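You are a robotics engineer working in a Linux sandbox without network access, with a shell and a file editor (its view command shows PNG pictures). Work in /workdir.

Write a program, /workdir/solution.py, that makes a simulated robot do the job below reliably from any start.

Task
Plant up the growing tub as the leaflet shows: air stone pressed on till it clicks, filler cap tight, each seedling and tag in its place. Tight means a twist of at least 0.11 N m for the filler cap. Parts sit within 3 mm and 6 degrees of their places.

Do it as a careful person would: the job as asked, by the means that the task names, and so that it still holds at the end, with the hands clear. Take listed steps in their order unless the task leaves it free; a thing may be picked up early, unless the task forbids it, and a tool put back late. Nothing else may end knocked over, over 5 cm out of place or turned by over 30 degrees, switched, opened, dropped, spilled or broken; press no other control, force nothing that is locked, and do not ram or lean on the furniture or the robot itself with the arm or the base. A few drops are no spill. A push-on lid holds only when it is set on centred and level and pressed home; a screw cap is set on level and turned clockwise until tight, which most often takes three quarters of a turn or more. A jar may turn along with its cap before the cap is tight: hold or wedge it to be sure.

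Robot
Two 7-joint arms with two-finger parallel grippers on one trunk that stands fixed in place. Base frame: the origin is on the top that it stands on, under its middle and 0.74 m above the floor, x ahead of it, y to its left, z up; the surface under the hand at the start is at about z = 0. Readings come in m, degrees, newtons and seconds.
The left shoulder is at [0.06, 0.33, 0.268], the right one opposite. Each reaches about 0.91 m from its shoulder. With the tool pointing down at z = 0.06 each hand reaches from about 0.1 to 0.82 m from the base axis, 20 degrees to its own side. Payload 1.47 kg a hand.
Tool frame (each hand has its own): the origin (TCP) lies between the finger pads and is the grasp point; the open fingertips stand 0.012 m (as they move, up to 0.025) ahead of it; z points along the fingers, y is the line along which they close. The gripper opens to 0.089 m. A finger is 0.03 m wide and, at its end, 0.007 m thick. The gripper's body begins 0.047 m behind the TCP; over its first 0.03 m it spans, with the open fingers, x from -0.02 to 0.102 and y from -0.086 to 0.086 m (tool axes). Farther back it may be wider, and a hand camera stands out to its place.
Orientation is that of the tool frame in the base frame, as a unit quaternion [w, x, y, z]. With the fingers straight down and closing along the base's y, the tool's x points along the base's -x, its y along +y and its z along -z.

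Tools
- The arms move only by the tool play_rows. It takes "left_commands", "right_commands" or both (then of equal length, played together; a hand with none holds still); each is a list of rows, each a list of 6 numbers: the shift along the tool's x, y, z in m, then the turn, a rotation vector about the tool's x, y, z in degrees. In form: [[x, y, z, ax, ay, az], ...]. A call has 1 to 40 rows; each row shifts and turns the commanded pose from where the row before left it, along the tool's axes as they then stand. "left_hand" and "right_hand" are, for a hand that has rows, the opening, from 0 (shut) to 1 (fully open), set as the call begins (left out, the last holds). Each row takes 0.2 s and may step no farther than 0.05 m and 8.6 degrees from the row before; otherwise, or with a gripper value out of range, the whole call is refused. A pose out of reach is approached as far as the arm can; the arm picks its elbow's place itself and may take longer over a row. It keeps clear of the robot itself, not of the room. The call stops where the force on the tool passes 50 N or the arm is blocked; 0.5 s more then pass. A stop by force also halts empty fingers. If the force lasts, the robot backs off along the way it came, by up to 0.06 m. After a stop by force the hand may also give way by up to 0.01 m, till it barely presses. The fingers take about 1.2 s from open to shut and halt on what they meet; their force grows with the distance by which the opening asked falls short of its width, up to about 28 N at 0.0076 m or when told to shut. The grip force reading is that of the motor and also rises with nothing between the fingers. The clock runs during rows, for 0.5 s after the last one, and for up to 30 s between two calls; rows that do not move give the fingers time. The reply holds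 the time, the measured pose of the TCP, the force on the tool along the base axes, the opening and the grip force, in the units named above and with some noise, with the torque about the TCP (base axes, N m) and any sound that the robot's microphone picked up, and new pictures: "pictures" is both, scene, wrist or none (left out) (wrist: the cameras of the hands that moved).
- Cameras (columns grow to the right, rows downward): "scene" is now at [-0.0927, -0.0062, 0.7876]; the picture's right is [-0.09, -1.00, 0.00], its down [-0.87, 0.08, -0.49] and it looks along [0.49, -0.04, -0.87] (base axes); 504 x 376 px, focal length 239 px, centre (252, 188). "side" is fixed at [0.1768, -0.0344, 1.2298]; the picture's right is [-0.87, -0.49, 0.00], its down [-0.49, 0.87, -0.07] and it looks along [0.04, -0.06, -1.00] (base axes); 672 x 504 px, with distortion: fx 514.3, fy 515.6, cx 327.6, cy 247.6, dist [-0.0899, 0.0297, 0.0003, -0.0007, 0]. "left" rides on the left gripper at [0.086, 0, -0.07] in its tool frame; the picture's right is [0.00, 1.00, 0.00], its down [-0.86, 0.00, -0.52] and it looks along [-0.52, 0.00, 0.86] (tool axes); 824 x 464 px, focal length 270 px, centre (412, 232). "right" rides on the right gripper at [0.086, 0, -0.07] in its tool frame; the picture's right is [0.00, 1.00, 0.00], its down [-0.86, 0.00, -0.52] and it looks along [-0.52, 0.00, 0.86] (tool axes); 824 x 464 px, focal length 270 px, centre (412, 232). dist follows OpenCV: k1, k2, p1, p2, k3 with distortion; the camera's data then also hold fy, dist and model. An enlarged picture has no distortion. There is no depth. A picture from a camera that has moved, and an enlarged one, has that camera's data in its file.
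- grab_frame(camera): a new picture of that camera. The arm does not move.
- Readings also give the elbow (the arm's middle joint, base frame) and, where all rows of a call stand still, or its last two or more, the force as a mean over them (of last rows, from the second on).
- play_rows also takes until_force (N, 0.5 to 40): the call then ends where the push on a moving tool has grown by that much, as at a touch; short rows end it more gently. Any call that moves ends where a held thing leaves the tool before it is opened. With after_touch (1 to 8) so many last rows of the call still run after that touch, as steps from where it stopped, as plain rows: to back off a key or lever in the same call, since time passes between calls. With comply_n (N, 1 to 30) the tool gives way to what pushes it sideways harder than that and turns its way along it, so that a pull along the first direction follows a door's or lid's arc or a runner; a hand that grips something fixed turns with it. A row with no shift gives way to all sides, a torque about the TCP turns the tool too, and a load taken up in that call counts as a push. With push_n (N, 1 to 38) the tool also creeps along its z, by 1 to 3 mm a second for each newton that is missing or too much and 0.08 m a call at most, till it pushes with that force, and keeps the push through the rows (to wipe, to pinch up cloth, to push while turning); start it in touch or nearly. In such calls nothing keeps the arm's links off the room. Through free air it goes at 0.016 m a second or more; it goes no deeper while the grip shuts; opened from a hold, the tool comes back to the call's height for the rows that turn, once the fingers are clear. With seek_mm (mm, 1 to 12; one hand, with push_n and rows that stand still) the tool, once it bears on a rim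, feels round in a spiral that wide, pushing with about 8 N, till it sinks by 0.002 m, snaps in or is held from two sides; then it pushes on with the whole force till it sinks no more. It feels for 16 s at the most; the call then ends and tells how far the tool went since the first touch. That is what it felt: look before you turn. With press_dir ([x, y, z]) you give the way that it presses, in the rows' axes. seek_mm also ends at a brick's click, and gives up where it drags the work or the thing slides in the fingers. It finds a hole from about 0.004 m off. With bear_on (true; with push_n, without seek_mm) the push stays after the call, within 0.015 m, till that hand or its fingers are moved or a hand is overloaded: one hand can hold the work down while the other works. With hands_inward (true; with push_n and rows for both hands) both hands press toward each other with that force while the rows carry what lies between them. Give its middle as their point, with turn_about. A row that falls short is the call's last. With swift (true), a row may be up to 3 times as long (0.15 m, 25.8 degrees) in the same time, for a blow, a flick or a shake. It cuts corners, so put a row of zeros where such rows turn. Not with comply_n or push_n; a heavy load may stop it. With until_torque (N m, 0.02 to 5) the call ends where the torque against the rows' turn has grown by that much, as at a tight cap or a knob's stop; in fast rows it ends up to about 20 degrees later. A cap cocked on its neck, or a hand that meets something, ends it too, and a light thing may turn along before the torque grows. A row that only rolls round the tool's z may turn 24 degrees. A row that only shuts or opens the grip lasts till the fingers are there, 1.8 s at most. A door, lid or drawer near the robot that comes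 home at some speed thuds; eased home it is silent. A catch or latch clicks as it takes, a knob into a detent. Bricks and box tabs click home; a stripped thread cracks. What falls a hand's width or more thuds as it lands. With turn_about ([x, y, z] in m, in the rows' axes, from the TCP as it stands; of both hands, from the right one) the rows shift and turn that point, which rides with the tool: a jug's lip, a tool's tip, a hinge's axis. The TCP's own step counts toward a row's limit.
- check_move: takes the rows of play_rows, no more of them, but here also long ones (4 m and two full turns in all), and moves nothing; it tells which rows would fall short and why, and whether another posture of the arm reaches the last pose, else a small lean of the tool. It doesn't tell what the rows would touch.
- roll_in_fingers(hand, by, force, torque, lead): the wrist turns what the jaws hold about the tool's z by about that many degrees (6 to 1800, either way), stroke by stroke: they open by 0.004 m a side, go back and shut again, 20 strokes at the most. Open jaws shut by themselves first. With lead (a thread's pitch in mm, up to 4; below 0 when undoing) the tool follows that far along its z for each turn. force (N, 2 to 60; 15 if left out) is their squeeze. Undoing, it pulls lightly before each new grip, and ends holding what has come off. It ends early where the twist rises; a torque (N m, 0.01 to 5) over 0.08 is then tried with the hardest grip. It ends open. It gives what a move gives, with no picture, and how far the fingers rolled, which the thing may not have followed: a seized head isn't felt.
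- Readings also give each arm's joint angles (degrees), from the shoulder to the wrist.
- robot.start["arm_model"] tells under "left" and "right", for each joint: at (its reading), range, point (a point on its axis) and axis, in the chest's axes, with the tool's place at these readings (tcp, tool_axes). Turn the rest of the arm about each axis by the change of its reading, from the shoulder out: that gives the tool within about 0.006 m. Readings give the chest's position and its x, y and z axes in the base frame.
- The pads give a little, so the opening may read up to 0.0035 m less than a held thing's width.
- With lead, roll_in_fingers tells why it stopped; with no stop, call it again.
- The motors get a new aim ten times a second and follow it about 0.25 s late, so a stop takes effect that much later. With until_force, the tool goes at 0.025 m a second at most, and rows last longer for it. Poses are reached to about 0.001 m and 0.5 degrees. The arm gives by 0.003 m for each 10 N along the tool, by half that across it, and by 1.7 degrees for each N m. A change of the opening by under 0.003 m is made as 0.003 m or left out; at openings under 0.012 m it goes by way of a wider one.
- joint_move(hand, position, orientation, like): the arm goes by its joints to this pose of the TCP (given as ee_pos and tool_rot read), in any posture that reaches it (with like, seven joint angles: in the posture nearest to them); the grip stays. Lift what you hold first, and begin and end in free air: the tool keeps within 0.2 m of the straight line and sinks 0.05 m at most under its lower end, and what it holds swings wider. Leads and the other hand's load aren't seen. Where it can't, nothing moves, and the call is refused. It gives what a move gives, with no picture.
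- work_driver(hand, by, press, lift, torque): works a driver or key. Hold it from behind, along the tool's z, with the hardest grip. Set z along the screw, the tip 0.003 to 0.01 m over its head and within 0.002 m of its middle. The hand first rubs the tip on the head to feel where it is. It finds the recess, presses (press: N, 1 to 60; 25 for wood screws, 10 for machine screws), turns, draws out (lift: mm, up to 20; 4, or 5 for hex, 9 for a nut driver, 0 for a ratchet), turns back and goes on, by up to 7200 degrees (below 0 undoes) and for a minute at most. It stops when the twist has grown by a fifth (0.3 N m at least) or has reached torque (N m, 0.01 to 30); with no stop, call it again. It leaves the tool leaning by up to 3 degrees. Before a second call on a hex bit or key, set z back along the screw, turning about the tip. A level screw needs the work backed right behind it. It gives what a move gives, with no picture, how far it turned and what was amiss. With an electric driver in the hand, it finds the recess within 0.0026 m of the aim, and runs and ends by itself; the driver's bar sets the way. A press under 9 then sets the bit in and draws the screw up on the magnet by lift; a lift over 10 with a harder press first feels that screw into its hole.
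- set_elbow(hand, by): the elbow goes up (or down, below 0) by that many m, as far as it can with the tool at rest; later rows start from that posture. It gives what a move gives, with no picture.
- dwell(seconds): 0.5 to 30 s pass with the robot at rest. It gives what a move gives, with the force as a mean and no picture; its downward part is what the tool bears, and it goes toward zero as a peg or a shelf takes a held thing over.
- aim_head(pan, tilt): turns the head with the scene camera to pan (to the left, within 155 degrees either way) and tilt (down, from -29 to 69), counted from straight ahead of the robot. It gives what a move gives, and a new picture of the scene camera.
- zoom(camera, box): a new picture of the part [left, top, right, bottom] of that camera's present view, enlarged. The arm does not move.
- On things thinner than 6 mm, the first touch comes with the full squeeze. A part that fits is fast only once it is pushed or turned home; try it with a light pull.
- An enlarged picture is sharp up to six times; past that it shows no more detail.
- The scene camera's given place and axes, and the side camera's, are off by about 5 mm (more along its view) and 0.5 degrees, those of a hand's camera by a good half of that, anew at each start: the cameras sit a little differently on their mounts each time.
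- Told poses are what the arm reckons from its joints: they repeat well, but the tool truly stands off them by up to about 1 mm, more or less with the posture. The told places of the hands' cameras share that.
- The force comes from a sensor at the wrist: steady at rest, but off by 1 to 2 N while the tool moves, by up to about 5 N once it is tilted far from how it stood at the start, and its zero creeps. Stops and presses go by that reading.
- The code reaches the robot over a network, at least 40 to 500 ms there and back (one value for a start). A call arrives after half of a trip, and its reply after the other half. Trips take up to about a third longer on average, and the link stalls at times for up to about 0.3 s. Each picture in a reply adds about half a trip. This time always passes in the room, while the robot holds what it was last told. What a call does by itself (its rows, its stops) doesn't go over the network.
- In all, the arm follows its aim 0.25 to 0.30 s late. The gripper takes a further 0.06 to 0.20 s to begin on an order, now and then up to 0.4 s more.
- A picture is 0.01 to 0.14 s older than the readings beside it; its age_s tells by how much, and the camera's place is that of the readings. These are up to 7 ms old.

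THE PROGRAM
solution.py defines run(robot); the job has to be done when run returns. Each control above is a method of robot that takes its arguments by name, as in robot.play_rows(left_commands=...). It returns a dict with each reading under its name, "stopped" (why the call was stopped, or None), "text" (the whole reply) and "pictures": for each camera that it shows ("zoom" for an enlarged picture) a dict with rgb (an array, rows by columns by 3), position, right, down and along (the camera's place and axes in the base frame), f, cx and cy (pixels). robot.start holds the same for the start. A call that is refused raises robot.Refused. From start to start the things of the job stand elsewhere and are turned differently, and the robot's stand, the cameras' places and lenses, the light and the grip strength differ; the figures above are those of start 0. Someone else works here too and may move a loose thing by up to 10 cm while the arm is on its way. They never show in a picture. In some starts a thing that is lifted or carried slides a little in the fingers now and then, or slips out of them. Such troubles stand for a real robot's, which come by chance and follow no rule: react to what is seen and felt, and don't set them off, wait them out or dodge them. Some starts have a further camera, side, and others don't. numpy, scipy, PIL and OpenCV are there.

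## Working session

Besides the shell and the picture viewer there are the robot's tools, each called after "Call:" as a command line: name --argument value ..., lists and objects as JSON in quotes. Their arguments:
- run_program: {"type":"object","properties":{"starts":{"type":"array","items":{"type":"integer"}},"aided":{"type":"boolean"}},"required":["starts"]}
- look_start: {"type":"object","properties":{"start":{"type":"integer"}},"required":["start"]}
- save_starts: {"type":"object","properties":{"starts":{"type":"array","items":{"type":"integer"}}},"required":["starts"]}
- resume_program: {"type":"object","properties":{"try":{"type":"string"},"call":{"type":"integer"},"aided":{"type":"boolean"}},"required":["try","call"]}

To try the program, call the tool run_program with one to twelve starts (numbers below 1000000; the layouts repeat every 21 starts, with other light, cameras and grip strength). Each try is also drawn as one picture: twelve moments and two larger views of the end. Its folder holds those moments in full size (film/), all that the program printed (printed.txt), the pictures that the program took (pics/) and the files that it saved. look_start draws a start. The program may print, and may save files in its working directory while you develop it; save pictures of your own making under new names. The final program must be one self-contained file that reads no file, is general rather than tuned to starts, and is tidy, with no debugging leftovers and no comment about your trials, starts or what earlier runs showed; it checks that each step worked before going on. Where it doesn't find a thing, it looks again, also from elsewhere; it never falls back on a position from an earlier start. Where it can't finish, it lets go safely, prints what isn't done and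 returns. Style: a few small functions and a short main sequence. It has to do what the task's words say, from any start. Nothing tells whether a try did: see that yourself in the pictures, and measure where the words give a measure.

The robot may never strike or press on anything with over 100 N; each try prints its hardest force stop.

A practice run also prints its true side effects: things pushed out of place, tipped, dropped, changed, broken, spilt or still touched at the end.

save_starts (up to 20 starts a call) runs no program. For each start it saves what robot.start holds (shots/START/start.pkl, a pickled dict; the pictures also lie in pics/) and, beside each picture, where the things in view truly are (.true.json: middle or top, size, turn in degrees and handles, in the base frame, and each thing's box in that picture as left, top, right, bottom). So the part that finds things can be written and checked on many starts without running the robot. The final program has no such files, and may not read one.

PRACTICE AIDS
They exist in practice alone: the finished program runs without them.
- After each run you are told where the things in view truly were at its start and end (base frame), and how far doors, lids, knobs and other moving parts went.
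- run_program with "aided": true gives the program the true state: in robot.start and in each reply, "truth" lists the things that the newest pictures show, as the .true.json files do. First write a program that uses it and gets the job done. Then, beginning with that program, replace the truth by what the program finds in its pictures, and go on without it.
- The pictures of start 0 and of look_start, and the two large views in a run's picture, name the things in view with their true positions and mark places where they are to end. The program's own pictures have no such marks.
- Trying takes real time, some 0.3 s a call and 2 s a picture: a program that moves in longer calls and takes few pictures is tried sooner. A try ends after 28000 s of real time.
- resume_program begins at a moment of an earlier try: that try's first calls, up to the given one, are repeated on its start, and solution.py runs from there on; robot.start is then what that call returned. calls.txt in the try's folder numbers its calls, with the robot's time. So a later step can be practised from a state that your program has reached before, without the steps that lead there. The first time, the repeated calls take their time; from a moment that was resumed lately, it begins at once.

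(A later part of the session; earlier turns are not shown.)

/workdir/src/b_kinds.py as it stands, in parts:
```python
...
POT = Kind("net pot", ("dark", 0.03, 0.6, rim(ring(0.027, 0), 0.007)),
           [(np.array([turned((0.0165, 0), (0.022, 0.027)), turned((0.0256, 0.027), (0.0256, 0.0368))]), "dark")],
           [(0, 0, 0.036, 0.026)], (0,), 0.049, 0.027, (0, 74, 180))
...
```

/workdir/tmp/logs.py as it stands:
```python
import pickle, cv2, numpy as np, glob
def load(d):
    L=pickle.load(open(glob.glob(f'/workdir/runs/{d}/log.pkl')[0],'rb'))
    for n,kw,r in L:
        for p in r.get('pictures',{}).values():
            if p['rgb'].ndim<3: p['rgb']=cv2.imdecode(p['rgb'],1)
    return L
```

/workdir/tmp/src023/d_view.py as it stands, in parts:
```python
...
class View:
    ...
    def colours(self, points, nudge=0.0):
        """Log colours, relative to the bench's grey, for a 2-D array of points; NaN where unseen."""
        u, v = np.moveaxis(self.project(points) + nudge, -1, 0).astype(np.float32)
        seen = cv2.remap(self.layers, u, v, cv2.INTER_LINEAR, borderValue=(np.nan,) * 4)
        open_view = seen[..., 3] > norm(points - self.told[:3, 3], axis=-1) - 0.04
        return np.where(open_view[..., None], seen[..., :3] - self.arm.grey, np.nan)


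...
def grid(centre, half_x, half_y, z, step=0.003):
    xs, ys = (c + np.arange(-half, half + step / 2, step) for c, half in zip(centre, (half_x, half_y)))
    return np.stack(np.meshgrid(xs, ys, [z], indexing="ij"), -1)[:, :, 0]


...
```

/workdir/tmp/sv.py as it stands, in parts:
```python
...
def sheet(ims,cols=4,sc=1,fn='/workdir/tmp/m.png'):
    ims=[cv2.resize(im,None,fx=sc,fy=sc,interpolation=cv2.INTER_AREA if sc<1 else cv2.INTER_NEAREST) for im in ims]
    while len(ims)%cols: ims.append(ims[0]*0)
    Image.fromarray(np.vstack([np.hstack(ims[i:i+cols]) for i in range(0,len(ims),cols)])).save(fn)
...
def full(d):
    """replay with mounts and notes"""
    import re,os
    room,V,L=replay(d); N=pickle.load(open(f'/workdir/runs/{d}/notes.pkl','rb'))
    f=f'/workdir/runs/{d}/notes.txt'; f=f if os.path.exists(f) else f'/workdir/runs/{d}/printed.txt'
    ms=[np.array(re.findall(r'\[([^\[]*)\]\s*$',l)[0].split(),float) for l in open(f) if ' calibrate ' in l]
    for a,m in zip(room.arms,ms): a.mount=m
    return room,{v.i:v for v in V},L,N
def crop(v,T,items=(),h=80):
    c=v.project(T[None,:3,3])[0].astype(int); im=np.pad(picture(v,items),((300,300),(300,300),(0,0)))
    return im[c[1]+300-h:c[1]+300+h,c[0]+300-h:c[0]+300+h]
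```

```bash
cd /workdir; cat src/f_plan.py src/g_find.py
```

```text
# ---------------------------------------------------------------- planning

AMPLE = 0.012
WIDE, NARROW = 0.026, 0.013
TURNS = np.arange(0, 360, 15)
SWINGS = (0, -25, 25, -50, 50, -85, 85)
LEANS = (0, 12, -12, 24, -24, 36, -36, -42, 48, 58)


@dataclass
class Carry:
    """One way to take a thing to a seat: the grip in the thing's frame and the postures above both ends."""
    score: float
    arm: Arm
    grip: np.ndarray
    width: float
    gap: float
    first: np.ndarray
    last: np.ndarray
    seat: Thing


def grips(room, source, lean, seat):
    """Tool poses on a part with level jaws and a lean, the fingertips clear of the ground; and its width."""
    kind, holds = source.kind, []
    flat = kind in TAGS and abs(source.pose[2, 1]) > 0.7
    width = 2 * kind.radius if flat else kind.width
    tips = slab(0.015, width / 2 + 0.015, tip_length(width))
    floors = [(source.pose, room.ground(kind, source.middle) + (0 if flat else 0.003))]
    floors += [(pose(), kind.grip_height if seat.base else 0.005)] * int(seat.upright)
    for turn in TURNS[::12] + 90 * flat if kind in TAGS else TURNS:
        up = (source.pose @ pose(yaw=turn))[2, :3]
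        grip = pose(0, 0, kind.grip_height + 0.006, turn, np.degrees(np.arctan2(up[0], up[2])) - lean, 180)
        grip = grip @ pose(z=0.008 - tip_length(width))
        for frame, floor in floors:
            grip[:3, 3] += frame[2, :3] * max(0, floor - moved(frame @ grip, tips)[:, 2].min())
        holds += [grip] * int(abs(up[1]) < 0.2 and (grip[2, 2] < 0.03 or not seat.upright))
    return np.array(holds), width


def stances(room, arm, tools, gap, without=None):
    """For each tool pose, the best posture above it and a score for the free space on the way down."""
    swings = np.repeat(SWINGS, len(tools))
    low = np.tile(tools, (len(SWINGS), 1, 1))
    high = at_height(low, HOVER)
    above, reached = arm.inverse(high, arm.guess(high, swings))
    below, also_reached = arm.inverse(low, above)
    score = np.where(reached & also_reached, AMPLE, -1)
    for Q in (above, below):
        spare = np.minimum(Q - EASY_RANGE[0], EASY_RANGE[1] - Q).min(1)
        score = np.minimum.reduce([score, room.margin(arm, Q, gap, without), spare * 0.001])
    for snag in arm.snags:
        near = norm(low[:, :2, 3] - snag[:2, 3], axis=1) < 0.03
        score -= near * np.where((low[:, :3, :3] * snag[:3, :3]).sum((1, 2)) > 2.9, 0.008, 0.0015)
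    score -= 4e-5 * np.abs(swings) + 1e-5 * np.abs(above[:, 6])
    best = score.reshape(len(SWINGS), -1).argmax(0) * len(tools) + np.arange(len(tools))
    return above[best], score[best]


def ways_round(seat, grip):
    """The turns of a seat in which a gripped thing can be set on it, from above and with level jaws."""
    seats = [replace(seat, offset=seat.offset @ pose(yaw=turn)) for turn in (TURNS if seat.kind.round else TURNS[::12])]
    seats = [seat for seat in seats if abs((seat.pose @ grip)[2, 1]) < 0.2 and (seat.pose @ grip)[2, 2] < 0.03]
    return seats if seat.upright else [seat.spun(turn) for seat in seats for turn in TURNS]


def best_carry(room, thing, source, seat, leans, known):
    """The best single carry of a thing from a source to a seat, with either arm. Known stances are reused."""
    best = Carry(-1, *[None] * 7)
    for play, lean, arm in itertools.product((WIDE, NARROW), leans, room.arms):
        cost = 1e-3 * abs(lean) ** 0.4 + 0.003 * (play == NARROW)
        if best.score > AMPLE - cost or max(apart(arm.foot, source.pose), apart(arm.foot, seat.pose)) > 0.85:
            continue
        holds, width = grips(room, source, lean, seat)
        key = source, arm, play, holds.tobytes()
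        if key not in known:
            known[key] = stances(room, arm, source.pose @ holds, width + play, thing) if len(holds) else (holds, holds)
        first, taking = known[key]
        for i in np.argsort(-taking)[:2 - source.upright if thing.kind.round else 6]:
            seats = ways_round(seat, holds[i]) if 1.1 * taking[i] + 0.1 * AMPLE - cost > best.score else []
            if seats:
                last, setting = stances(room, arm, np.array([s.pose @ holds[i] for s in seats]), width + NARROW, thing)
                j = setting.argmax()
                score = min(taking[i], setting[j]) + 0.1 * (taking[i] + setting[j]) - cost
                if score > best.score:
                    best = Carry(score, arm, holds[i], width, width + play, first[i], last[j], seats[j])
    return best


def stopovers(room, thing, goal):
    """Free seats where a thing can be set down to be taken anew, handiest first."""
    kind = thing.kind
    if not kind.round:
        return [seat for seat in room.vacant(thing) if min(apart(seat.pose, T) for T in (goal, thing.pose)) > 0.02]
    places = grid((0.35, room.end + 0.58), 0.25, 0.5, 0, 0.025).reshape(-1, 3)
    space = ground_gap(places, room.blocks(thing)) - kind.radius
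    reach = np.min([np.abs(norm(places - arm.foot[:3, 3], axis=1) - 0.4) for arm in room.arms], 0)
    worth = np.minimum(space, 0.06) - 0.15 * norm(places - (thing.pose + goal)[:3, 3] / 2, axis=1)
    worth[(space < 0.02) | (reach > 0.22)] = -1
    spots = []
    while len(spots) < 16 and worth.max() > -1:
        spots.append(pose(*places[worth.argmax()]))
        worth[norm(places - spots[-1][:3, 3], axis=1) < 0.07] = -1
    frames = [pose(), pose(z=0.001) @ list(resting(kind))[1][1]]
    return [Thing(kind, spot @ frame) for frame in frames[:2 - thing.upright] for spot in spots]


def plan(room, thing, seat):
    """The next carry that brings a thing nearer to its seat: straight there, or to a stopover."""
    kind, known = thing.kind, {}
    last_leans = LEANS if kind in TAGS else LEANS[:1] if kind is CAP else LEANS[:3]
    ready = kind in TAGS or (room.ground(kind, thing.middle) == 0 if kind is LID else thing.upright)
    best = best_carry(room, thing, thing, seat, last_leans * int(ready), known)
    for stopover in stopovers(room, thing, seat.pose):
        if best.score > 0.006:
            break
        carry = best_carry(room, thing, thing, stopover, LEANS, known)
        if carry.score > best.score:
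            after = (seat, last_leans) if stopover.upright else (Thing(kind, pose(*stopover.middle[:2])), LEANS)
            carry.score = min(carry.score, best_carry(room, thing, carry.seat, *after, known).score - 0.003)
            best = max(best, carry, key=lambda option: option.score)
    if best.score < -0.006:
        raise Setback(f"no arm can take the {kind.name} to its place")
    return best


# ---------------------------------------------------------------- finding things

PROUD = {CAP: 0.006, STONE: 0.002}
SUNK = {POT: 0.027, GREEN: 0.036, PURPLE: 0.036, ORANGE: 0.016, WHITE: 0.016}
SNUG = [0.002, 0.002, 0.0005, 2, 3, 4]


def level(play):
    """How far a fit may move something that stays on its ground."""
    return [play, play, 0, 400 * play, 0, 0]


def bare_outlines(room, thing):
    """A thing's outlines, less those that its seated parts cover, and with the air stone on its barb."""
    parts = [part for part in room.things if part.base is thing and not part.away]
    outlines = thing.kind.outlines[:1] + [(body, name) for body, name in thing.kind.outlines[1:] if all(
        norm(body.mean(0)[:2] - part.offset[:2, 3]) > 0.01 for part in parts)]
    return outlines + [(moved(part.offset, STONE.outlines[0][0]), None) for part in parts if part.kind is STONE]


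def locate(room, thing, views):
    """Measure a thing where it is thought to stand. The last view has to show it."""
    outlines = bare_outlines(room, thing)
    if thing.kind is not LID and room.ground(thing.kind, thing.middle) > 0.006 * (thing.kind is TUB):
        outlines = [(body, None) for body, _ in outlines]
    T, shares = fit(views, outlines, thing.pose, level(0.01), 0.01)
    NOTE("locate", thing, T, shares)
    if shares[-1] < 0.4:
        raise Setback(f"the {thing.kind.name} is not where it was")
    thing.offset = T


def signed(kind, T, views):
    """How plainly a part's sign shows where it should, from -0.2 to 0.1."""
    if not kind.sign:
        return 0
    name, *points = kind.sign
    facing = [view for view in views if points[0][0, 2] > 0 or unit((inv(T) @ view.told)[:3, 3])[2] < -0.35]
    shown = [[hue(name, view.colours(moved(T, spots)[None])) for spots in points] for view in facing]
    marks = np.array([np.percentile(inner, 80) - outer.mean() for inner, outer in shown])
    return np.nan_to_num(np.nanmean(np.clip(marks - 0.26, -0.2, 0.1)))


def likeness(guess, views, spread):
    """How well the pictures bear out a guess about a part, and the pose that fits them best."""
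    floor = SUNK.get(guess.kind, 0) if guess.base else 0
    outlines = [(np.maximum(body, [-1, -1, floor]), None) for body, _ in guess.kind.outlines]
    T, shares = fit(views, outlines, guess.pose, spread, 0.004 + spread[0])
    return np.sort(shares)[len(views) // 3:].mean() + signed(guess.kind, T, views), T


def explore(room):
    """Look over the bench with both hand cameras, each time from somewhat other places."""
    views, shift = [], (0, -12, 8)[next(room.rounds) % 3]
    for arm in reversed(room.arms):
        own = []
        for posture in room.lookouts(arm, np.array([60, 35, 10, -20]) + shift) + [arm.rest]:
            room.travel(arm, posture)
            own.append(room.look(arm))
        bench = grid((0.25, 0.3 * arm.foot[1, 3]), 0.2, 0.33, 0, 0.01)
        arm.grey = arm.grey + np.nanmedian([view.colours(bench) for view in own], axis=(0, 1, 2))
        views += own
    return views


def look_around(room, arm, place):
    """Pictures of a place from three sides, each from high up and from as low as the hand can go."""
    turns, rises = np.tile(TURNS, 3), np.repeat([0, 0.04, 0.08], len(TURNS))
    tools = np.array([place @ pose(0, 0, rise, turn, roll=180) @ pose(x=0.04) for turn, rise in zip(turns, rises)])
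    postures, scores = stances(room, arm, tools, FULL_GAP)
    picks, views, spread = [], [], np.where(scores > 0.003, 120.0, -999)
    while len(picks) < 3 and spread.max() > 20:
        picks.append((spread - 500 * rises + 1000 * scores).argmax())
        spread = np.minimum(spread, np.abs(wrapped(turns - turns[picks[-1]])))
    for i in sorted(picks, key=lambda i: postures[i, 6]):
        room.travel(arm, postures[i])
        views.append(room.look(arm))
        if tools[i, 2, 3] < HOVER - 0.03:
            arm.lower(tools[i], FULL_GAP)
            views.append(room.look(arm))
            arm.rise()
    return views


def sightings(room, thing, views, centre, half_x, half_y):
    """Where and how a lost thing may be lying in an area, best first, with the scores."""
    found, others = [], [other for other in room.things if not other.away and other is not thing]
    taken = room.fixtures + [solid for other in others if other.kind is LEAFLET for solid in other.blocks()]
    levels = {0} | {room.ground(thing.kind, other.middle) for other in others if other.kind in (TUB, LID)}
    for z, (kind, frame) in itertools.product(levels, resting(thing.kind)):
        for score, T in candidates(kind, views, centre, half_x, half_y, z):
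            for turn in (0, 180)[:2 - kind.round]:
                guess = Thing(thing.kind, T @ pose(yaw=turn) @ frame)
                if (room.ground(thing.kind, guess.middle) == z and ground_gap(guess.middle[None], taken) > 0
                        and not is_other(guess, others)):
                    found.append((score + signed(thing.kind, guess.pose, views), guess))
    return sorted(found, key=lambda entry: -entry[0])


def is_other(guess, others):
    """Whether a small part that is known already stands at that place."""
    return any(norm((other.middle - guess.middle)[:2 if other.kind is guess.kind else 3]) < 0.022
               for other in others if other.kind.radius < 0.03)


def recognise(room, thing, views, place):
    """The best guess of how a thing lies near a place, and how well the pictures bear it out."""
    kind, half = thing.kind, 0.09 + thing.kind.radius
    guesses = [replace(seat, offset=seat.offset @ pose(z=PROUD.get(kind, 0), pitch=lean))
               for seat in room.vacant(thing) if seat.base and apart(seat.pose, place) < half
               for lean in ((0, -7, 7) if kind in TAGS else (0,))]
    for base in {guess.base for guess in guesses if kind is not LID}:
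        base.offset = fit(views, bare_outlines(room, base), base.pose, level(0.01), 0.01)[0]
    for _, guess in sightings(room, thing, views, place[:2, 3], half, half)[:12]:
        lying = kind.round and 1 < tilt(guess.pose) < 179
        guesses += [guess.spun(turn) for turn in ((0, 45, 90, 135) if lying else (0,))]
    options = [(0, None)]
    for guess in guesses:
        score, T = likeness(guess, views, level(0.001 if guess.base else 0.006))
        if not guess.base or apart(T, guess.pose) < 0.003:
            options.append((score, guess if guess.base else Thing(kind, T)))
    for guess in guesses if max(score for score, _ in options) < 0.8 else ():
        score, T = likeness(guess, views, SNUG if guess.base else [0.006] * 3 + [10] * 3)
        if guess.base:
            options.append((score + 0.02, replace(guess, offset=inv(guess.base.pose) @ T) if kind in TAGS else guess))
        else:
            options.append((score - 0.05, Thing(kind, T)))
    return max(options, key=lambda option: option[0])


def identify(room, thing, places):
    """Look closely at one place after another till it is plain how a thing lies. Returns whether it was found."""
    best, best_guess = 0.7, None
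    for place in places:
        place, views = pose(*place[:2, 3], room.ground(thing.kind, place[:3, 3]) + 0.1), []
        for arm in sorted(room.arms, key=lambda arm: abs(apart(arm.foot, place) - 0.4)):
            views += look_around(room, arm, place) if len(views) < 3 else []
        score, guess = recognise(room, thing, views, place) if views else (0, None)
        NOTE("identify", thing, guess.pose if guess else place, score, len(views), guess.base.kind.name if guess and guess.base else "")
        if score > best:
            best, best_guess = score, guess
        if best > 0.85 or best_guess and best_guess.base:
            break
    if best_guess:
        thing.offset, thing.base, thing.away = best_guess.offset, best_guess.base, False
    return best_guess is not None


def search(room, thing, views):
    """Find a lost thing: where the wide views show its like, where it was last, or in a free seat."""
    leads = sightings(room, thing, views, *room.bench) + [(0.8, thing)] + [(0.5, seat) for seat in room.vacant(thing)]
    places = []
    for _, lead in sorted(leads, key=lambda lead: 0.5 * apart(lead[1].pose, thing.pose) - lead[0]):
        places += [pose(*lead.middle)] * all(apart(lead.pose, place) > 0.06 for place in places)
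    if not identify(room, thing, places[:7]):
        raise Setback(f"a {thing.kind.name} is not in sight")


def take_stock(room, views):
    """Find the large things anew, and mark the small ones as away that don't show where they were."""
    taken = list(room.fixtures)
    for kind in (TUB, LID, LEAFLET, HOLDER, CAP, STONE, GREEN, PURPLE, POT):
        wanted = [thing for thing in room.all(kind) if not thing.base and not (thing.away and room.job)]
        found = wanted and candidates(kind, views, *room.bench, wanted[0].pose[2, 3])
        for thing in wanted:
            small = kind.radius < 0.03
            reach = 0.015 if small and room.job else 9
            T = next((T for score, T in found if score > 0.55 and apart(T, thing.pose) < reach
                      and ground_gap(T[None, :3, 3], taken) > 0.012), None)
            if T is None and not small and not room.job:
                raise Setback(f"the {kind.name} is not in sight")
            if T is not None:
                T = T @ pose(yaw=180 * (kind is not LEAFLET and T[:3, 0] @ thing.pose[:3, 0] < 0))
                thing.offset = fit(views, bare_outlines(room, thing), T, level(0.01), 0.012)[0]
            thing.away = T is None and small
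            taken += thing.blocks()


def list_tags(holder, views):
    """The holder's four tags; the two redder ones are the orange ones."""
    places = [pose(x, 0, 0.012) for x in (-0.072, -0.024, 0.024, 0.072)]
    head = grid((0, 0), 0.01, 0.01, 0, 0.004)[..., [0, 2, 1]] + [0, 0, 0.053]
    redness = [np.nanmedian([hue("red", view.colours(moved(holder.pose @ place, head))) for view in views])
               for place in places]
    return [Thing(ORANGE if rank >= 2 else WHITE, place, holder)
            for place, rank in zip(places, np.argsort(np.argsort(redness)))]


def calibrate(room, arm, far_views):
    """Learn how a hand's camera sits, from pictures of the tub or the lid."""
    thing = min(room.all(TUB, LID), key=lambda thing: apart(arm.foot, thing.pose) + 0.15 * (thing.kind is LID))
    views = look_around(room, arm, thing.pose @ pose(z=thing.kind.height + 0.07))
    own = [view for view in far_views if view.arm is arm]
    thing.offset, shares = fit(own + views, thing.kind.outlines, thing.pose, level(0.01), 0.01, calibrate=arm)
    NOTE("calibrate", thing, thing.pose, shares.round(2), arm.mount)
    if shares[-len(views):].min() < 0.4:
        raise Setback(f"the {thing.kind.name} did not stay where it was")
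    return views


def face_tube(tub, views):
    """Turn the tub's frame so that its air tube leads off along +y."""
    ridges = []
    for side in (1, -1):
        strip = hue("bright", mosaic(views, moved(tub.pose, grid((0, 0.038 * side), 0.014, 0.016, 0.009, 0.002))))
        ridges.append(np.nanmean(strip[3:-3].max(0) - np.maximum(strip[0], strip[-1])))
    tub.offset = tub.offset @ pose(yaw=180 * int(np.argmax(ridges)))
    NOTE("tube", tub, tub.pose, *ridges)


def list_job(tub, lid):
    """The leaflet's steps, in order. The lid's frame has the air tube at +y once it is on."""
    return ([Thing(STONE, pose(z=0.018), tub), Thing(LID, pose(z=0.075), tub), Thing(CAP, pose(z=0.025), lid)]
            + [Thing(POT, pose(x, y, -0.012), lid) for x, y in HOLES]
            + [Thing(PURPLE if y > 0 else GREEN, pose(x, y, -0.009), lid) for x, y in HOLES]
            + [Thing(ORANGE if x > 0 else WHITE, pose(x, y, 0.014), lid) for x, y in SLOTS])


def survey(room):
    """Find all parts, calibrate both cameras and list the job."""
    kinds = [TUB, LID, HOLDER, LEAFLET, CAP, STONE] + [GREEN, PURPLE] * 2 + [POT] * 4
    tub, lid, holder, *_ = room.things = [Thing(kind, pose(0.3), away=True) for kind in kinds]
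    room.explored = False
    views = explore(room)
    take_stock(room, views)
    room.things += list_tags(holder, views)
    room.explored = True
    face_tube(tub, [view for arm in room.arms for view in calibrate(room, arm, views)])
    room.job, room.stands = list_job(tub, lid), [replace(thing) for thing in room.all(LID, *TAGS)]


def regroup(room):
    """Look over the bench again and find whatever has moved, slipped or fallen."""
    views = explore(room)
    take_stock(room, views)
    for thing in room.things:
        if thing.away:
            search(room, thing, views)
```

```bash
cd /workdir; cat src/h_steps.py; cat tmp/dbg.py; cat tmp/sv.py
```

```text
# ---------------------------------------------------------------- handling

NEAR = 0.042
PATIENCE = 24


def holds(carry):
    return abs(carry.arm.read("finger_gap") - carry.width) < min(0.005, 0.6 * carry.width)


def check_hold(carry):
    if not holds(carry):
        raise Setback(f"the {carry.seat.kind.name} is not in the fingers")


def grip_seen(carry, view):
    """The grip as the picture shows it: the part may have slid between the fingers."""
    kind, tool = carry.seat.kind, carry.arm.tool
    if kind in TAGS:
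        spread = [0, 0.001, 0, 0, 0, 0] if carry.width == kind.width else [0.002, 0.001, 0.001, 0, 4, 2]
    else:
        spread = [0.001] * 3 + [2 * (kind is LID)] * 2 + [0]
    outlines = [(body, None) for body, _ in kind.outlines]
    T, shares = fit([view], outlines, tool @ inv(carry.grip), spread, 0.006, axes=tool)
    NOTE("in hand", Thing(kind, tool @ inv(carry.grip)), T, shares)
    if shares[0] < 0.7 and kind is LID:
        raise Setback("the lid has shifted in the fingers")
    return inv(T) @ tool if shares[0] > 0.7 else carry.grip


def take(room, thing, carry):
    """Go down over a thing, measuring it on the way, and take hold of it."""
    arm, kind, views = carry.arm, thing.kind, []
    room.travel(arm, carry.first)
    top = kind.height - kind.grip_height if thing.upright else 0.03
    for rise in (0.06, 0.02):
        arm.reach(pose(z=top + rise) @ thing.pose @ carry.grip, carry.gap)
        views.append(room.look(arm))
        locate(room, thing.base or thing, views)
    if carry.width == kind.width:
        arm.reach(thing.pose @ carry.grip)
    else:
        arm.reach(pose(z=0.004) @ thing.pose @ carry.grip, carry.width + NARROW)
        arm.slide(pose(z=-0.008) @ arm.tool, 0.001, until_force=2)
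    arm.play([STILL], gap=0)
    check_hold(carry)
    footprint = silhouette(kind.outlines[0][0], np.array([0, 0, 99]), 24)[0] * [1, 1, 0]
    arm.load = [np.c_[moved(inv(carry.grip), footprint), np.full(len(footprint), 0.01)]]


def bring(room, carry):
    """Carry the held thing over its seat and let it down, feeling for the way in if it catches."""
    arm, kind, seat, views = carry.arm, carry.seat.kind, carry.seat, []
    arm.rise()
    room.travel(arm, carry.last)
    arm.clicked = False
    for rise in (NEAR, -0.006):
        check_hold(carry)
        views.append(room.look(arm))
        if seat.base and kind is not LID:
            locate(room, seat.base, views)
        goal = seat.pose @ grip_seen(carry, views[-1])
        left = arm.lower(pose(z=rise) @ goal, force=2 if kind in TAGS else 4)
    NOTE("short", seat, arm.tool @ inv(goal) @ seat.pose)
    home = goal[2, 3] + (PROUD.get(kind, 0) if seat.base else 0)
    if seat.base and arm.tool[2, 3] > home + 0.003:
        arm.press(10, 2, seek_mm=4)
        NOTE("short", seat, arm.tool @ inv(goal) @ seat.pose)
    elif seat.base and kind in TAGS and left > 0.001:
        arm.press(6, 6)
    check_hold(carry)
    if left < 0.001 or arm.tool[2, 3] > home + 0.005:
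        raise Setback(f"the {kind.name} does not come to rest in its place")


def press_home(arm):
    for force in (22, 32):
        arm.press(force, 12)
        if arm.clicked:
            return
    raise Setback("the air stone did not click")


def screw_tight(arm):
    """Turn the cap till the torque is reached. A cap that jams early or never tightens is undone again."""
    rolled, tight = 0, False
    while not tight and rolled < 1500:
        reply = arm.call("roll_in_fingers", hand=arm.side, by=900, force=20, torque=0.2, lead=3)
        rolled, tight = rolled + max(float(reply["fingers rolled"]), 100), "torque asked for" in reply["text"]
        NOTE("rolled", rolled, arm.tool[2, 3] * 1000)
    if not tight or rolled < 400:
        arm.call("roll_in_fingers", hand=arm.side, by=-min(rolled + 200, 1000), force=20, lead=-3)
        raise Setback("the filler cap did not screw down")


def put_back(room, thing, carry):
    """Take a thing that is still held back to where it came from, or else set it down gently."""
    try:
        check_hold(carry)
        bring(room, carry)
    except Setback:
        if holds(carry):
            carry.arm.lower(at_height(carry.arm.tool, 0.02), force=3)
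    thing.offset, thing.base = carry.arm.tool @ inv(carry.grip), None


def check_seat(room, arm, thing, fallen):
    """Look whether a thing sits as it was put; in doubt, look more closely how it lies."""
    view = room.look(arm)
    if thing.kind is LID:
        T, shares = fit([view], LID.outlines, thing.pose, [0.01, 0.01, 0.005, 4, 2, 2])
        NOTE("check", thing, T, shares)
        if shares[0] < 0.7 or abs(T[2, 3] - thing.pose[2, 3]) > 0.003 or tilt(T) > 1.2:
            raise Setback("the lid does not sit level")
        return
    score, T = likeness(thing, [view], SNUG)
    NOTE("check", thing, T, score)
    if (fallen or score < 0.62) and not identify(room, thing, [thing.pose]):
        raise Setback(f"the {thing.kind.name} is not where it was put")


def transfer(room, thing, carry):
    """Make one carry, fasten what needs it, let go and check the result."""
    arm, seat = carry.arm, carry.seat
    fasten = seat.base and {STONE: press_home, CAP: screw_tight}.get(thing.kind)
    if seat.base and thing.kind is LID:
        locate(room, seat.base, look_around(room, arm, seat.pose @ pose(z=0.07)))
    try:
        take(room, thing, carry)
        origin, thing.away = replace(thing), True
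        bring(room, carry)
        if fasten:
            fasten(arm)
    except Setback:
        if arm.load:
            put_back(room, thing, replace(carry, seat=origin, last=carry.first))
        raise
    finally:
        arm.let_go(carry.width + NARROW)
    thing.offset, thing.base, thing.away = seat.offset, seat.base, False
    if not fasten:
        check_seat(room, arm, thing, not origin.upright)


def advance(room, seat):
    """Find what is lost, or else bring a part nearer to a seat. After a setback, the parts concerned count as lost."""
    if any(thing.away for thing in room.things):
        return regroup(room)
    spare = [thing for thing in room.all(seat.kind) if not any(map(thing.fills, room.job))]
    thing = min(spare, key=lambda thing: (thing.upright, apart(thing.pose, seat.pose)))
    try:
        carry = plan(room, thing, seat)
        NOTE("CARRY", thing.kind.name, carry.arm.side, tilt(thing.pose), "->", tilt(carry.seat.pose), "lean", 180 - tilt(thing.pose @ carry.grip), 180 - tilt(carry.seat.pose @ carry.grip), carry.score * 1000, (carry.gap - carry.width) * 1000)
        transfer(room, thing, carry)
    except Setback:
        for part in [thing] + [pot for pot in room.all(POT) if apart(pot.pose, seat.pose) < 0.01]:
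            part.away = True
        raise


def open_seat(room):
    """The first seat of the job that is not filled. Once the lid is on, the tub is measured by its lid."""
    for seat in room.job:
        thing = next((thing for thing in room.things if thing.fills(seat)), None)
        if thing is None:
            return seat
        if thing.kind is LID and thing.base:
            thing.offset, thing.base = seat.pose, None
            seat.base.offset, seat.base.base = inv(seat.offset), thing
    return None


def plant(room):
    """Work through the job in its order, by stopovers and through setbacks."""
    effort = Counter()
    while seat := open_seat(room):
        if effort[seat] > PATIENCE:
            raise Setback(f"the {seat.kind.name} could not be put in its place")
        try:
            advance(room, seat)
            effort[seat] += 1
        except Setback as setback:
            print("SETBACK", setback)
            effort[seat] += 3


def start(room):
    for _ in range(4):
        try:
            room.make_way()
            return survey(room)
        except Setback as setback:
            print("SETBACK", setback)
    raise Setback("the parts could not be found")


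def run(robot):
    warnings.simplefilter("ignore", RuntimeWarning)
    room = Room(robot)
    try:
        start(room)
        plant(room)
    except Setback as setback:
        undone = [seat.kind.name for seat in room.job if not any(thing.fills(seat) for thing in room.things)]
        print(f"Stopped: {setback}. Not done: {', '.join(undone) or 'the whole job'}.")
    for arm in room.arms:
        with suppress(Setback):
            room.rest(arm)
    REC.grab_frame(camera="scene")


# ---- test harness
import pickle, time, traceback, warnings
warnings.simplefilter("ignore"); np.set_printoptions(linewidth=400, suppress=True)
LOG = []; NOTES = []; REC = None
_print = print; _file = open('notes.txt', 'w')
def print(*a, **k): _print(*a, file=_file, flush=True)
TN={'tub':'growing tub','lid':'tub lid','green seedling':'green basil seedling','purple seedling':'purple basil seedling','orange tag':'experiment tag','white tag':'control tag'}
def NOTE(what, *a):
    out = f'[{len(LOG) - 1}] {what}'
    if a and isinstance(a[0], Thing):
        th, T = a[0], a[1]; D = inv(th.pose) @ T; a = a[2:]
        NOTES.append((len(LOG) - 1, what, th.kind.name, th.pose.copy(), T.copy()))
        out += f' {th.kind.name} d={np.round((T - th.pose)[:3, 3] * 1e3, 1)} {heading(D[:3, 0]):.1f}/{tilt(T):.1f}'
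        X = [t for t in (REC.truth or []) if t['name'] == TN.get(th.kind.name, th.kind.name)]
        if X and what != 'short':
            c = (T @ pose(0, 0.008 * (th.kind is TUB), th.kind.height / 2))[:3, 3]
            t = min(X, key=lambda t: norm(c - t['centre'])); e = c - t['centre']
            out += f' ERR={np.round(e * 1e3, 1)} tilt {t["tilt"]}' + ('' if th.kind.round else f' yaw {wrapped(heading(T[:3, 0]) - t["yaw"], 180):.1f}')
    print(out, *[np.round(x, 4 if np.ndim(x) else 2) if not isinstance(x, str) else x for x in a], flush=True)
class Rec:
    def __init__(s, robot):
        s.seen = {}; s.r = robot; s.start = robot.start; s.Refused = robot.Refused
        LOG.append(('start', {}, robot.start)); s.truth = robot.start.get('truth')
    def __getattr__(s, name):
        def f(**kw):
            try: r = getattr(s.r, name)(**kw)
            except s.r.Refused as e:
                print('   REFUSED', name, e, kw.get('like')); raise
            q = dict(r)
            q['pictures'] = {k: dict(p, rgb=cv2.imencode('.jpg', p['rgb'], [1, 95, cv2.IMWRITE_JPEG_SAMPLING_FACTOR, cv2.IMWRITE_JPEG_SAMPLING_FACTOR_444])[1]) for k, p in r.get('pictures', {}).items()}
            LOG.append((name, kw, q)); s.truth = r.get('truth') or s.truth; s.seen.update({(t['name'], round(t['centre'][0], 2), round(t['centre'][1], 2)): t for t in r.get('truth', [])})
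            extra = [l[:150] for l in r.get('text', '').split('\n') if 'heard' in l or 'reach' in l or 'left the' in l]
            if r.get('stopped') or extra: print('     [%d] t=%s' % (len(LOG) - 1, r.get('t')), name, str(r.get('stopped')).split(': ', 1)[-1][:45], [e for e in extra if e[:7] != 'stopped'])
            return r
        return f
_run = run
def run(robot):
    global REC
    REC = Rec(robot); t0 = time.time()
    try: _run(REC)
    except Exception: print(traceback.format_exc())
    finally:
        pickle.dump(LOG, open('log.pkl', 'wb')); pickle.dump(NOTES, open('notes.pkl', 'wb'))
        _print('calls', len(LOG), 't', LOG[-1][2].get('t'), 'real', round(time.time() - t0))
import sys,types,glob,warnings,time; sys.path.insert(0,'/workdir/tmp')
from logs import *; from truths import truth; from PIL import Image
warnings.simplefilter('ignore')
for f in sorted(glob.glob('/workdir/src/*.py')): exec(compile(open(f).read(),f,'exec'))
def replay(d,upto=None):
    """room and all views of a run"""
    L=load(d); st=L[0][2]; room=Room(types.SimpleNamespace(start=st)); rd=room.arms[0].readings; V=[]
    for i,(n,kw,r) in enumerate(L[:upto]):
        rd.update(r)
        for a in room.arms:
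            if a.side in r.get('pictures',{}): V.append(room.view(a,r['pictures'][a.side])); V[-1].i=i; V[-1].truth=r.get('truth',[]); V[-1].gap=a.read('finger_gap')
    return room,V,L
def survey(s):
    room,V,L=replay(sorted(glob.glob(f'/workdir/runs/01[12]_start{s}'))[-1].split('/')[-1])
    for a in room.arms:
        c=np.concatenate([v.colours(grid((.25,a.foot[1,3]*.3),.2,.33,0,.01)).reshape(-1,3) for v in V if v.arm is a]); a.grey=np.nanmedian(c,0)
    tr={}
    for n,kw,r in L:
        for t in r.get('truth',[]): tr[(t['name'],tuple(np.round(t['centre'],2)))]=t
    return room,V,list(tr.values())
END=[-.55,-.85,-.55,-.85,-.45,-.65,-.45,-.85,-.65,-.75,-.55,-.85,-.85,-.55,-.75,-.55,-.55,-.45,-.45,-.85,-.45]
NAMES={'tub':'growing tub','lid':'tub lid','green seedling':'green basil seedling','purple seedling':'purple basil seedling','orange tag':'experiment tag','white tag':'control tag'}
def picture(v,items=(),dim=True):
    im=(np.exp(v.layers[...,:3])-8).clip(0,255).astype(np.uint8)
    if dim: im[v.layers[...,3]<9]=im[v.layers[...,3]<9]*.75+20
    im=np.ascontiguousarray(im)
    for outl,T in items:
        for body,name in outl:
            P,_=silhouette(moved(T,body),v.camera()[:3,3],90); uv=v.project(P)
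            for q in uv[np.abs(uv).max(1)<3000]: cv2.rectangle(im,(int(round(q[0])),int(round(q[1]))),(int(round(q[0])),int(round(q[1]))),(0,255,0),-1)
    return im
def sheet(ims,cols=4,sc=1,fn='/workdir/tmp/m.png'):
    ims=[cv2.resize(im,None,fx=sc,fy=sc,interpolation=cv2.INTER_AREA if sc<1 else cv2.INTER_NEAREST) for im in ims]
    while len(ims)%cols: ims.append(ims[0]*0)
    Image.fromarray(np.vstack([np.hstack(ims[i:i+cols]) for i in range(0,len(ims),cols)])).save(fn)
K={k.name:k for k in (TUB,LID,LEAFLET,HOLDER,CAP,STONE,GREEN,PURPLE,POT,ORANGE,WHITE)}
def NOTE(*a): pass
def full(d):
    """replay with mounts and notes"""
    import re,os
    room,V,L=replay(d); N=pickle.load(open(f'/workdir/runs/{d}/notes.pkl','rb'))
    f=f'/workdir/runs/{d}/notes.txt'; f=f if os.path.exists(f) else f'/workdir/runs/{d}/printed.txt'
    ms=[np.array(re.findall(r'\[([^\[]*)\]\s*$',l)[0].split(),float) for l in open(f) if ' calibrate ' in l]
    for a,m in zip(room.arms,ms): a.mount=m
    return room,{v.i:v for v in V},L,N
def crop(v,T,items=(),h=80):
    c=v.project(T[None,:3,3])[0].astype(int); im=np.pad(picture(v,items),((300,300),(300,300),(0,0)))
    return im[c[1]+300-h:c[1]+300+h,c[0]+300-h:c[0]+300+h]
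```

```bash
cd /workdir; sed -n 1,200p runs/025_start55/notes.txt | grep -v "ERR=\[ *-\?0\.[0-9] *-\?0\.[0-9]" | tail -60 | cut -c1-200; cat tmp/ck.py | head -30
```

```text
[45] calibrate tub d=[0. 0. 0.] -0.0/0.0 ERR=[-15.5  -0.   -0.5] tilt 0 yaw 0.1 [1.   0.87 0.79 0.89 0.   0.84 0.68 0.89 0.91 0.83 0.79] [ 0.0018  0.0018  0.0015 -0.1273  0.0468  0.3823]
[67] calibrate tub d=[0. 0. 0.] 0.0/0.0 ERR=[-15.1  -0.4  -0.5] tilt 0 yaw -0.2 [1.   0.87 0.78 0.91 0.55 0.86 0.71 0.83 0.92 0.82 0.89] [-0.0011  0.0013 -0.001   0.0083  0.6578  0.2979]
[67] CARRY air stone left 0.0 -> 0.0 lean 12.0 12.0 8.68 26.0
     [87] t=159.8 play_rows the force on the tool changed by as much as w []
[87] short air stone d=[-0.4 -0.6  3.2] -0.0/0.1
     [88] t=162.8 play_rows None ['heard: snap']
[91] CARRY lid left 0.0 -> 0.0 lean 0.0 0.0 14.19 26.0
[119] locate lid d=[ 0.1 -0.   0. ] -0.0/0.0 ERR=[-0.   0.2 -0. ] tilt 0 yaw -0.1 [0.9906 0.9208]
     [132] t=245.7 play_rows the force on the tool changed by as much as w []
[132] short lid d=[ 0.1 -0.9  1. ] -0.1/0.3
[136] CARRY filler cap right 0.0 -> 0.0 lean 0.0 0.0 11.35 26.0
[141] locate filler cap d=[ 1.9 -3.1  0. ] 0.5/0.0 ERR=[ 1.8 -0.5  0. ] tilt 0 [1.]
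[144] locate filler cap d=[-0.   0.1  0. ] 3.3/0.0 ERR=[ 1.8 -0.4  0. ] tilt 0 [1. 1.]
     [156] t=290.7 play_rows the force on the tool changed by as much as w []
[156] short filler cap d=[-0.1  0.6  6.3] -0.3/0.1
     [157] t=351.8 roll_in_fingers the twist at the wrist rose to the torque ask []
[157] rolled 703.0 129.9
[159] CARRY net pot right 0.0 -> 0.0 lean 0.0 0.0 11.67 26.0
     [178] t=390.9 play_rows the force on the tool changed by as much as w []
[178] short net pot d=[-0.7 -0.4 -0.1] -0.0/0.0
[182] check net pot d=[-1.2 -0.7  0.7] 0.4/3.4 ERR=[-0.  -0.6  0.6] tilt 0 1.0
[182] CARRY net pot right 0.0 -> 0.0 lean 0.0 0.0 10.91 26.0
[186] locate net pot d=[ 7.2 -8.7  0. ] 0.2/0.0 ERR=[ 8.8 -4.5  0. ] tilt 0 [0.3793]
SETBACK the net pot is not where it was
[229] CARRY net pot right 0.0 -> 0.0 lean 0.0 0.0 10.01 26.0
[234] locate net pot d=[ 7.5 -1.2  0. ] -0.3/0.0 ERR=[ 7.6 -0.9  0. ] tilt 0 [0.3793]
SETBACK the net pot is not where it was
[277] CARRY net pot right 0.0 -> 0.0 lean 0.0 0.0 10.01 26.0
[282] locate net pot d=[ 8.5 -1.8  0. ] 1.2/0.0 ERR=[ 8.7 -1.5  0. ] tilt 0 [0.3103]
SETBACK the net pot is not where it was
[325] identify net pot d=[-0.3 -0.1 -0. ] 4.0/0.0 ERR=[-0.   0.1  0. ] tilt 0 0.93 6 
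[325] CARRY net pot right 0.0 -> 0.0 lean 0.0 0.0 9.92 26.0
[330] locate net pot d=[ 7.9 -0.6  0. ] -1.0/0.0 ERR=[ 7.9 -0.5  0. ] tilt 0 [0.3333]
SETBACK the net pot is not where it was
[373] identify net pot d=[ 0.  -0.1  0. ] -2.0/0.0 ERR=[0. 0. 0.] tilt 0 0.95 6 
[373] CARRY net pot right 0.0 -> 0.0 lean 0.0 0.0 9.92 26.0
[378] locate net pot d=[ 9.5 -2.8  0. ] 0.0/0.0 ERR=[ 9.5 -2.8  0. ] tilt 0 [0.4237]
[381] locate net pot d=[-0.4 -0.1  0. ] -1.6/0.0 ERR=[ 9.1 -2.9  0. ] tilt 0 [0.4167 0.3115]
SETBACK the net pot is not where it was
[424] CARRY net pot right 0.0 -> 0.0 lean 0.0 0.0 9.96 26.0
[429] locate net pot d=[ 9.7 -2.9  0. ] 0.9/0.0 ERR=[ 9.9 -2.6  0. ] tilt 0 [0.377]
SETBACK the net pot is not where it was
[472] identify net pot d=[-0.2 -0.2  0. ] 3.5/0.0 ERR=[0.  0.2 0. ] tilt 0 0.92 6 
[472] CARRY net pot right 0.0 -> 0.0 lean 0.0 0.0 10.03 26.0
[477] locate net pot d=[ 9.3 -4.2  0. ] -1.8/0.0 ERR=[ 9.3 -4.1  0. ] tilt 0 [0.3559]
SETBACK the net pot is not where it was
Stopped: the net pot could not be put in its place. Not done: net pot, net pot, net pot, purple seedling, green seedling, purple seedling, green seedling, orange tag, orange tag, white tag, white tag.
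from sv import *
np.set_printoptions(precision=2,suppress=True,linewidth=200)
import collections
R=collections.defaultdict(list)
for s in range(45,52):
    room,V,L,N=full(f'023_start{s}')
    for a in room.arms:
        own=[v for v in V.values() if v.arm is a][1:6]; a.grey=np.nanmedian([v.colours(grid((.25,.3*a.foot[1,3]),.2,.33,0,.01)) for v in own],axis=(0,1,2))
    lid=Thing(LID,pose())
    for k,(i,w,n,P,T) in enumerate(N):
        if w=='check' and 'tag' in n:
            th=Thing(K[n],P,lid); v=V[i]
            sc=[likeness(th,[v],sp)[0] for sp in (level(.002),[.001,.001,.0005,1,3,4])]
            R[n,'true'].append(sc)
            # false: the first view of the carry, tag still in hand high above; use previous check view instead
            prev=[m for m in N[:k] if m[1]=='check'][-1]; v=V[prev[0]]
            if np.isfinite(v.colours(moved(P,np.array([[[0,0,.05]]])))).all() and norm(prev[3][:3,3]-P[:3,3])>.03:
                R[n,'false'].append([likeness(th,[v],sp)[0] for sp in (level(.002),[.001,.001,.0005,1,3,4])])
for k in sorted(R): A=np.array(R[k]); print(k); print(A[:,0]); print(A[:,1])
```

```bash
cd /workdir/tmp; cat > s55.py <<'E'
from sv import *
room,V,L,N=full('025_start55')
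def greys(room,V):
    for a in room.arms:
        own=[v for v in V.values() if v.arm is a][1:6]; a.grey=np.nanmedian([v.colours(grid((.25,.3*a.foot[1,3]),.2,.33,0,.01)) for v in own],axis=(0,1,2))
greys(room,V)
ims=[]
for i,w,n,P,T in N:
    if w=='locate' and n=='net pot' and i in (186,234,330,381):
        ims+= [crop(V[i],P,[(POT.outlines,P)],100),crop(V[i],P,[(POT.outlines,T)],100)]
sheet(ims,4,2)
E
python3 s55.py
```

```text
(no output)
```

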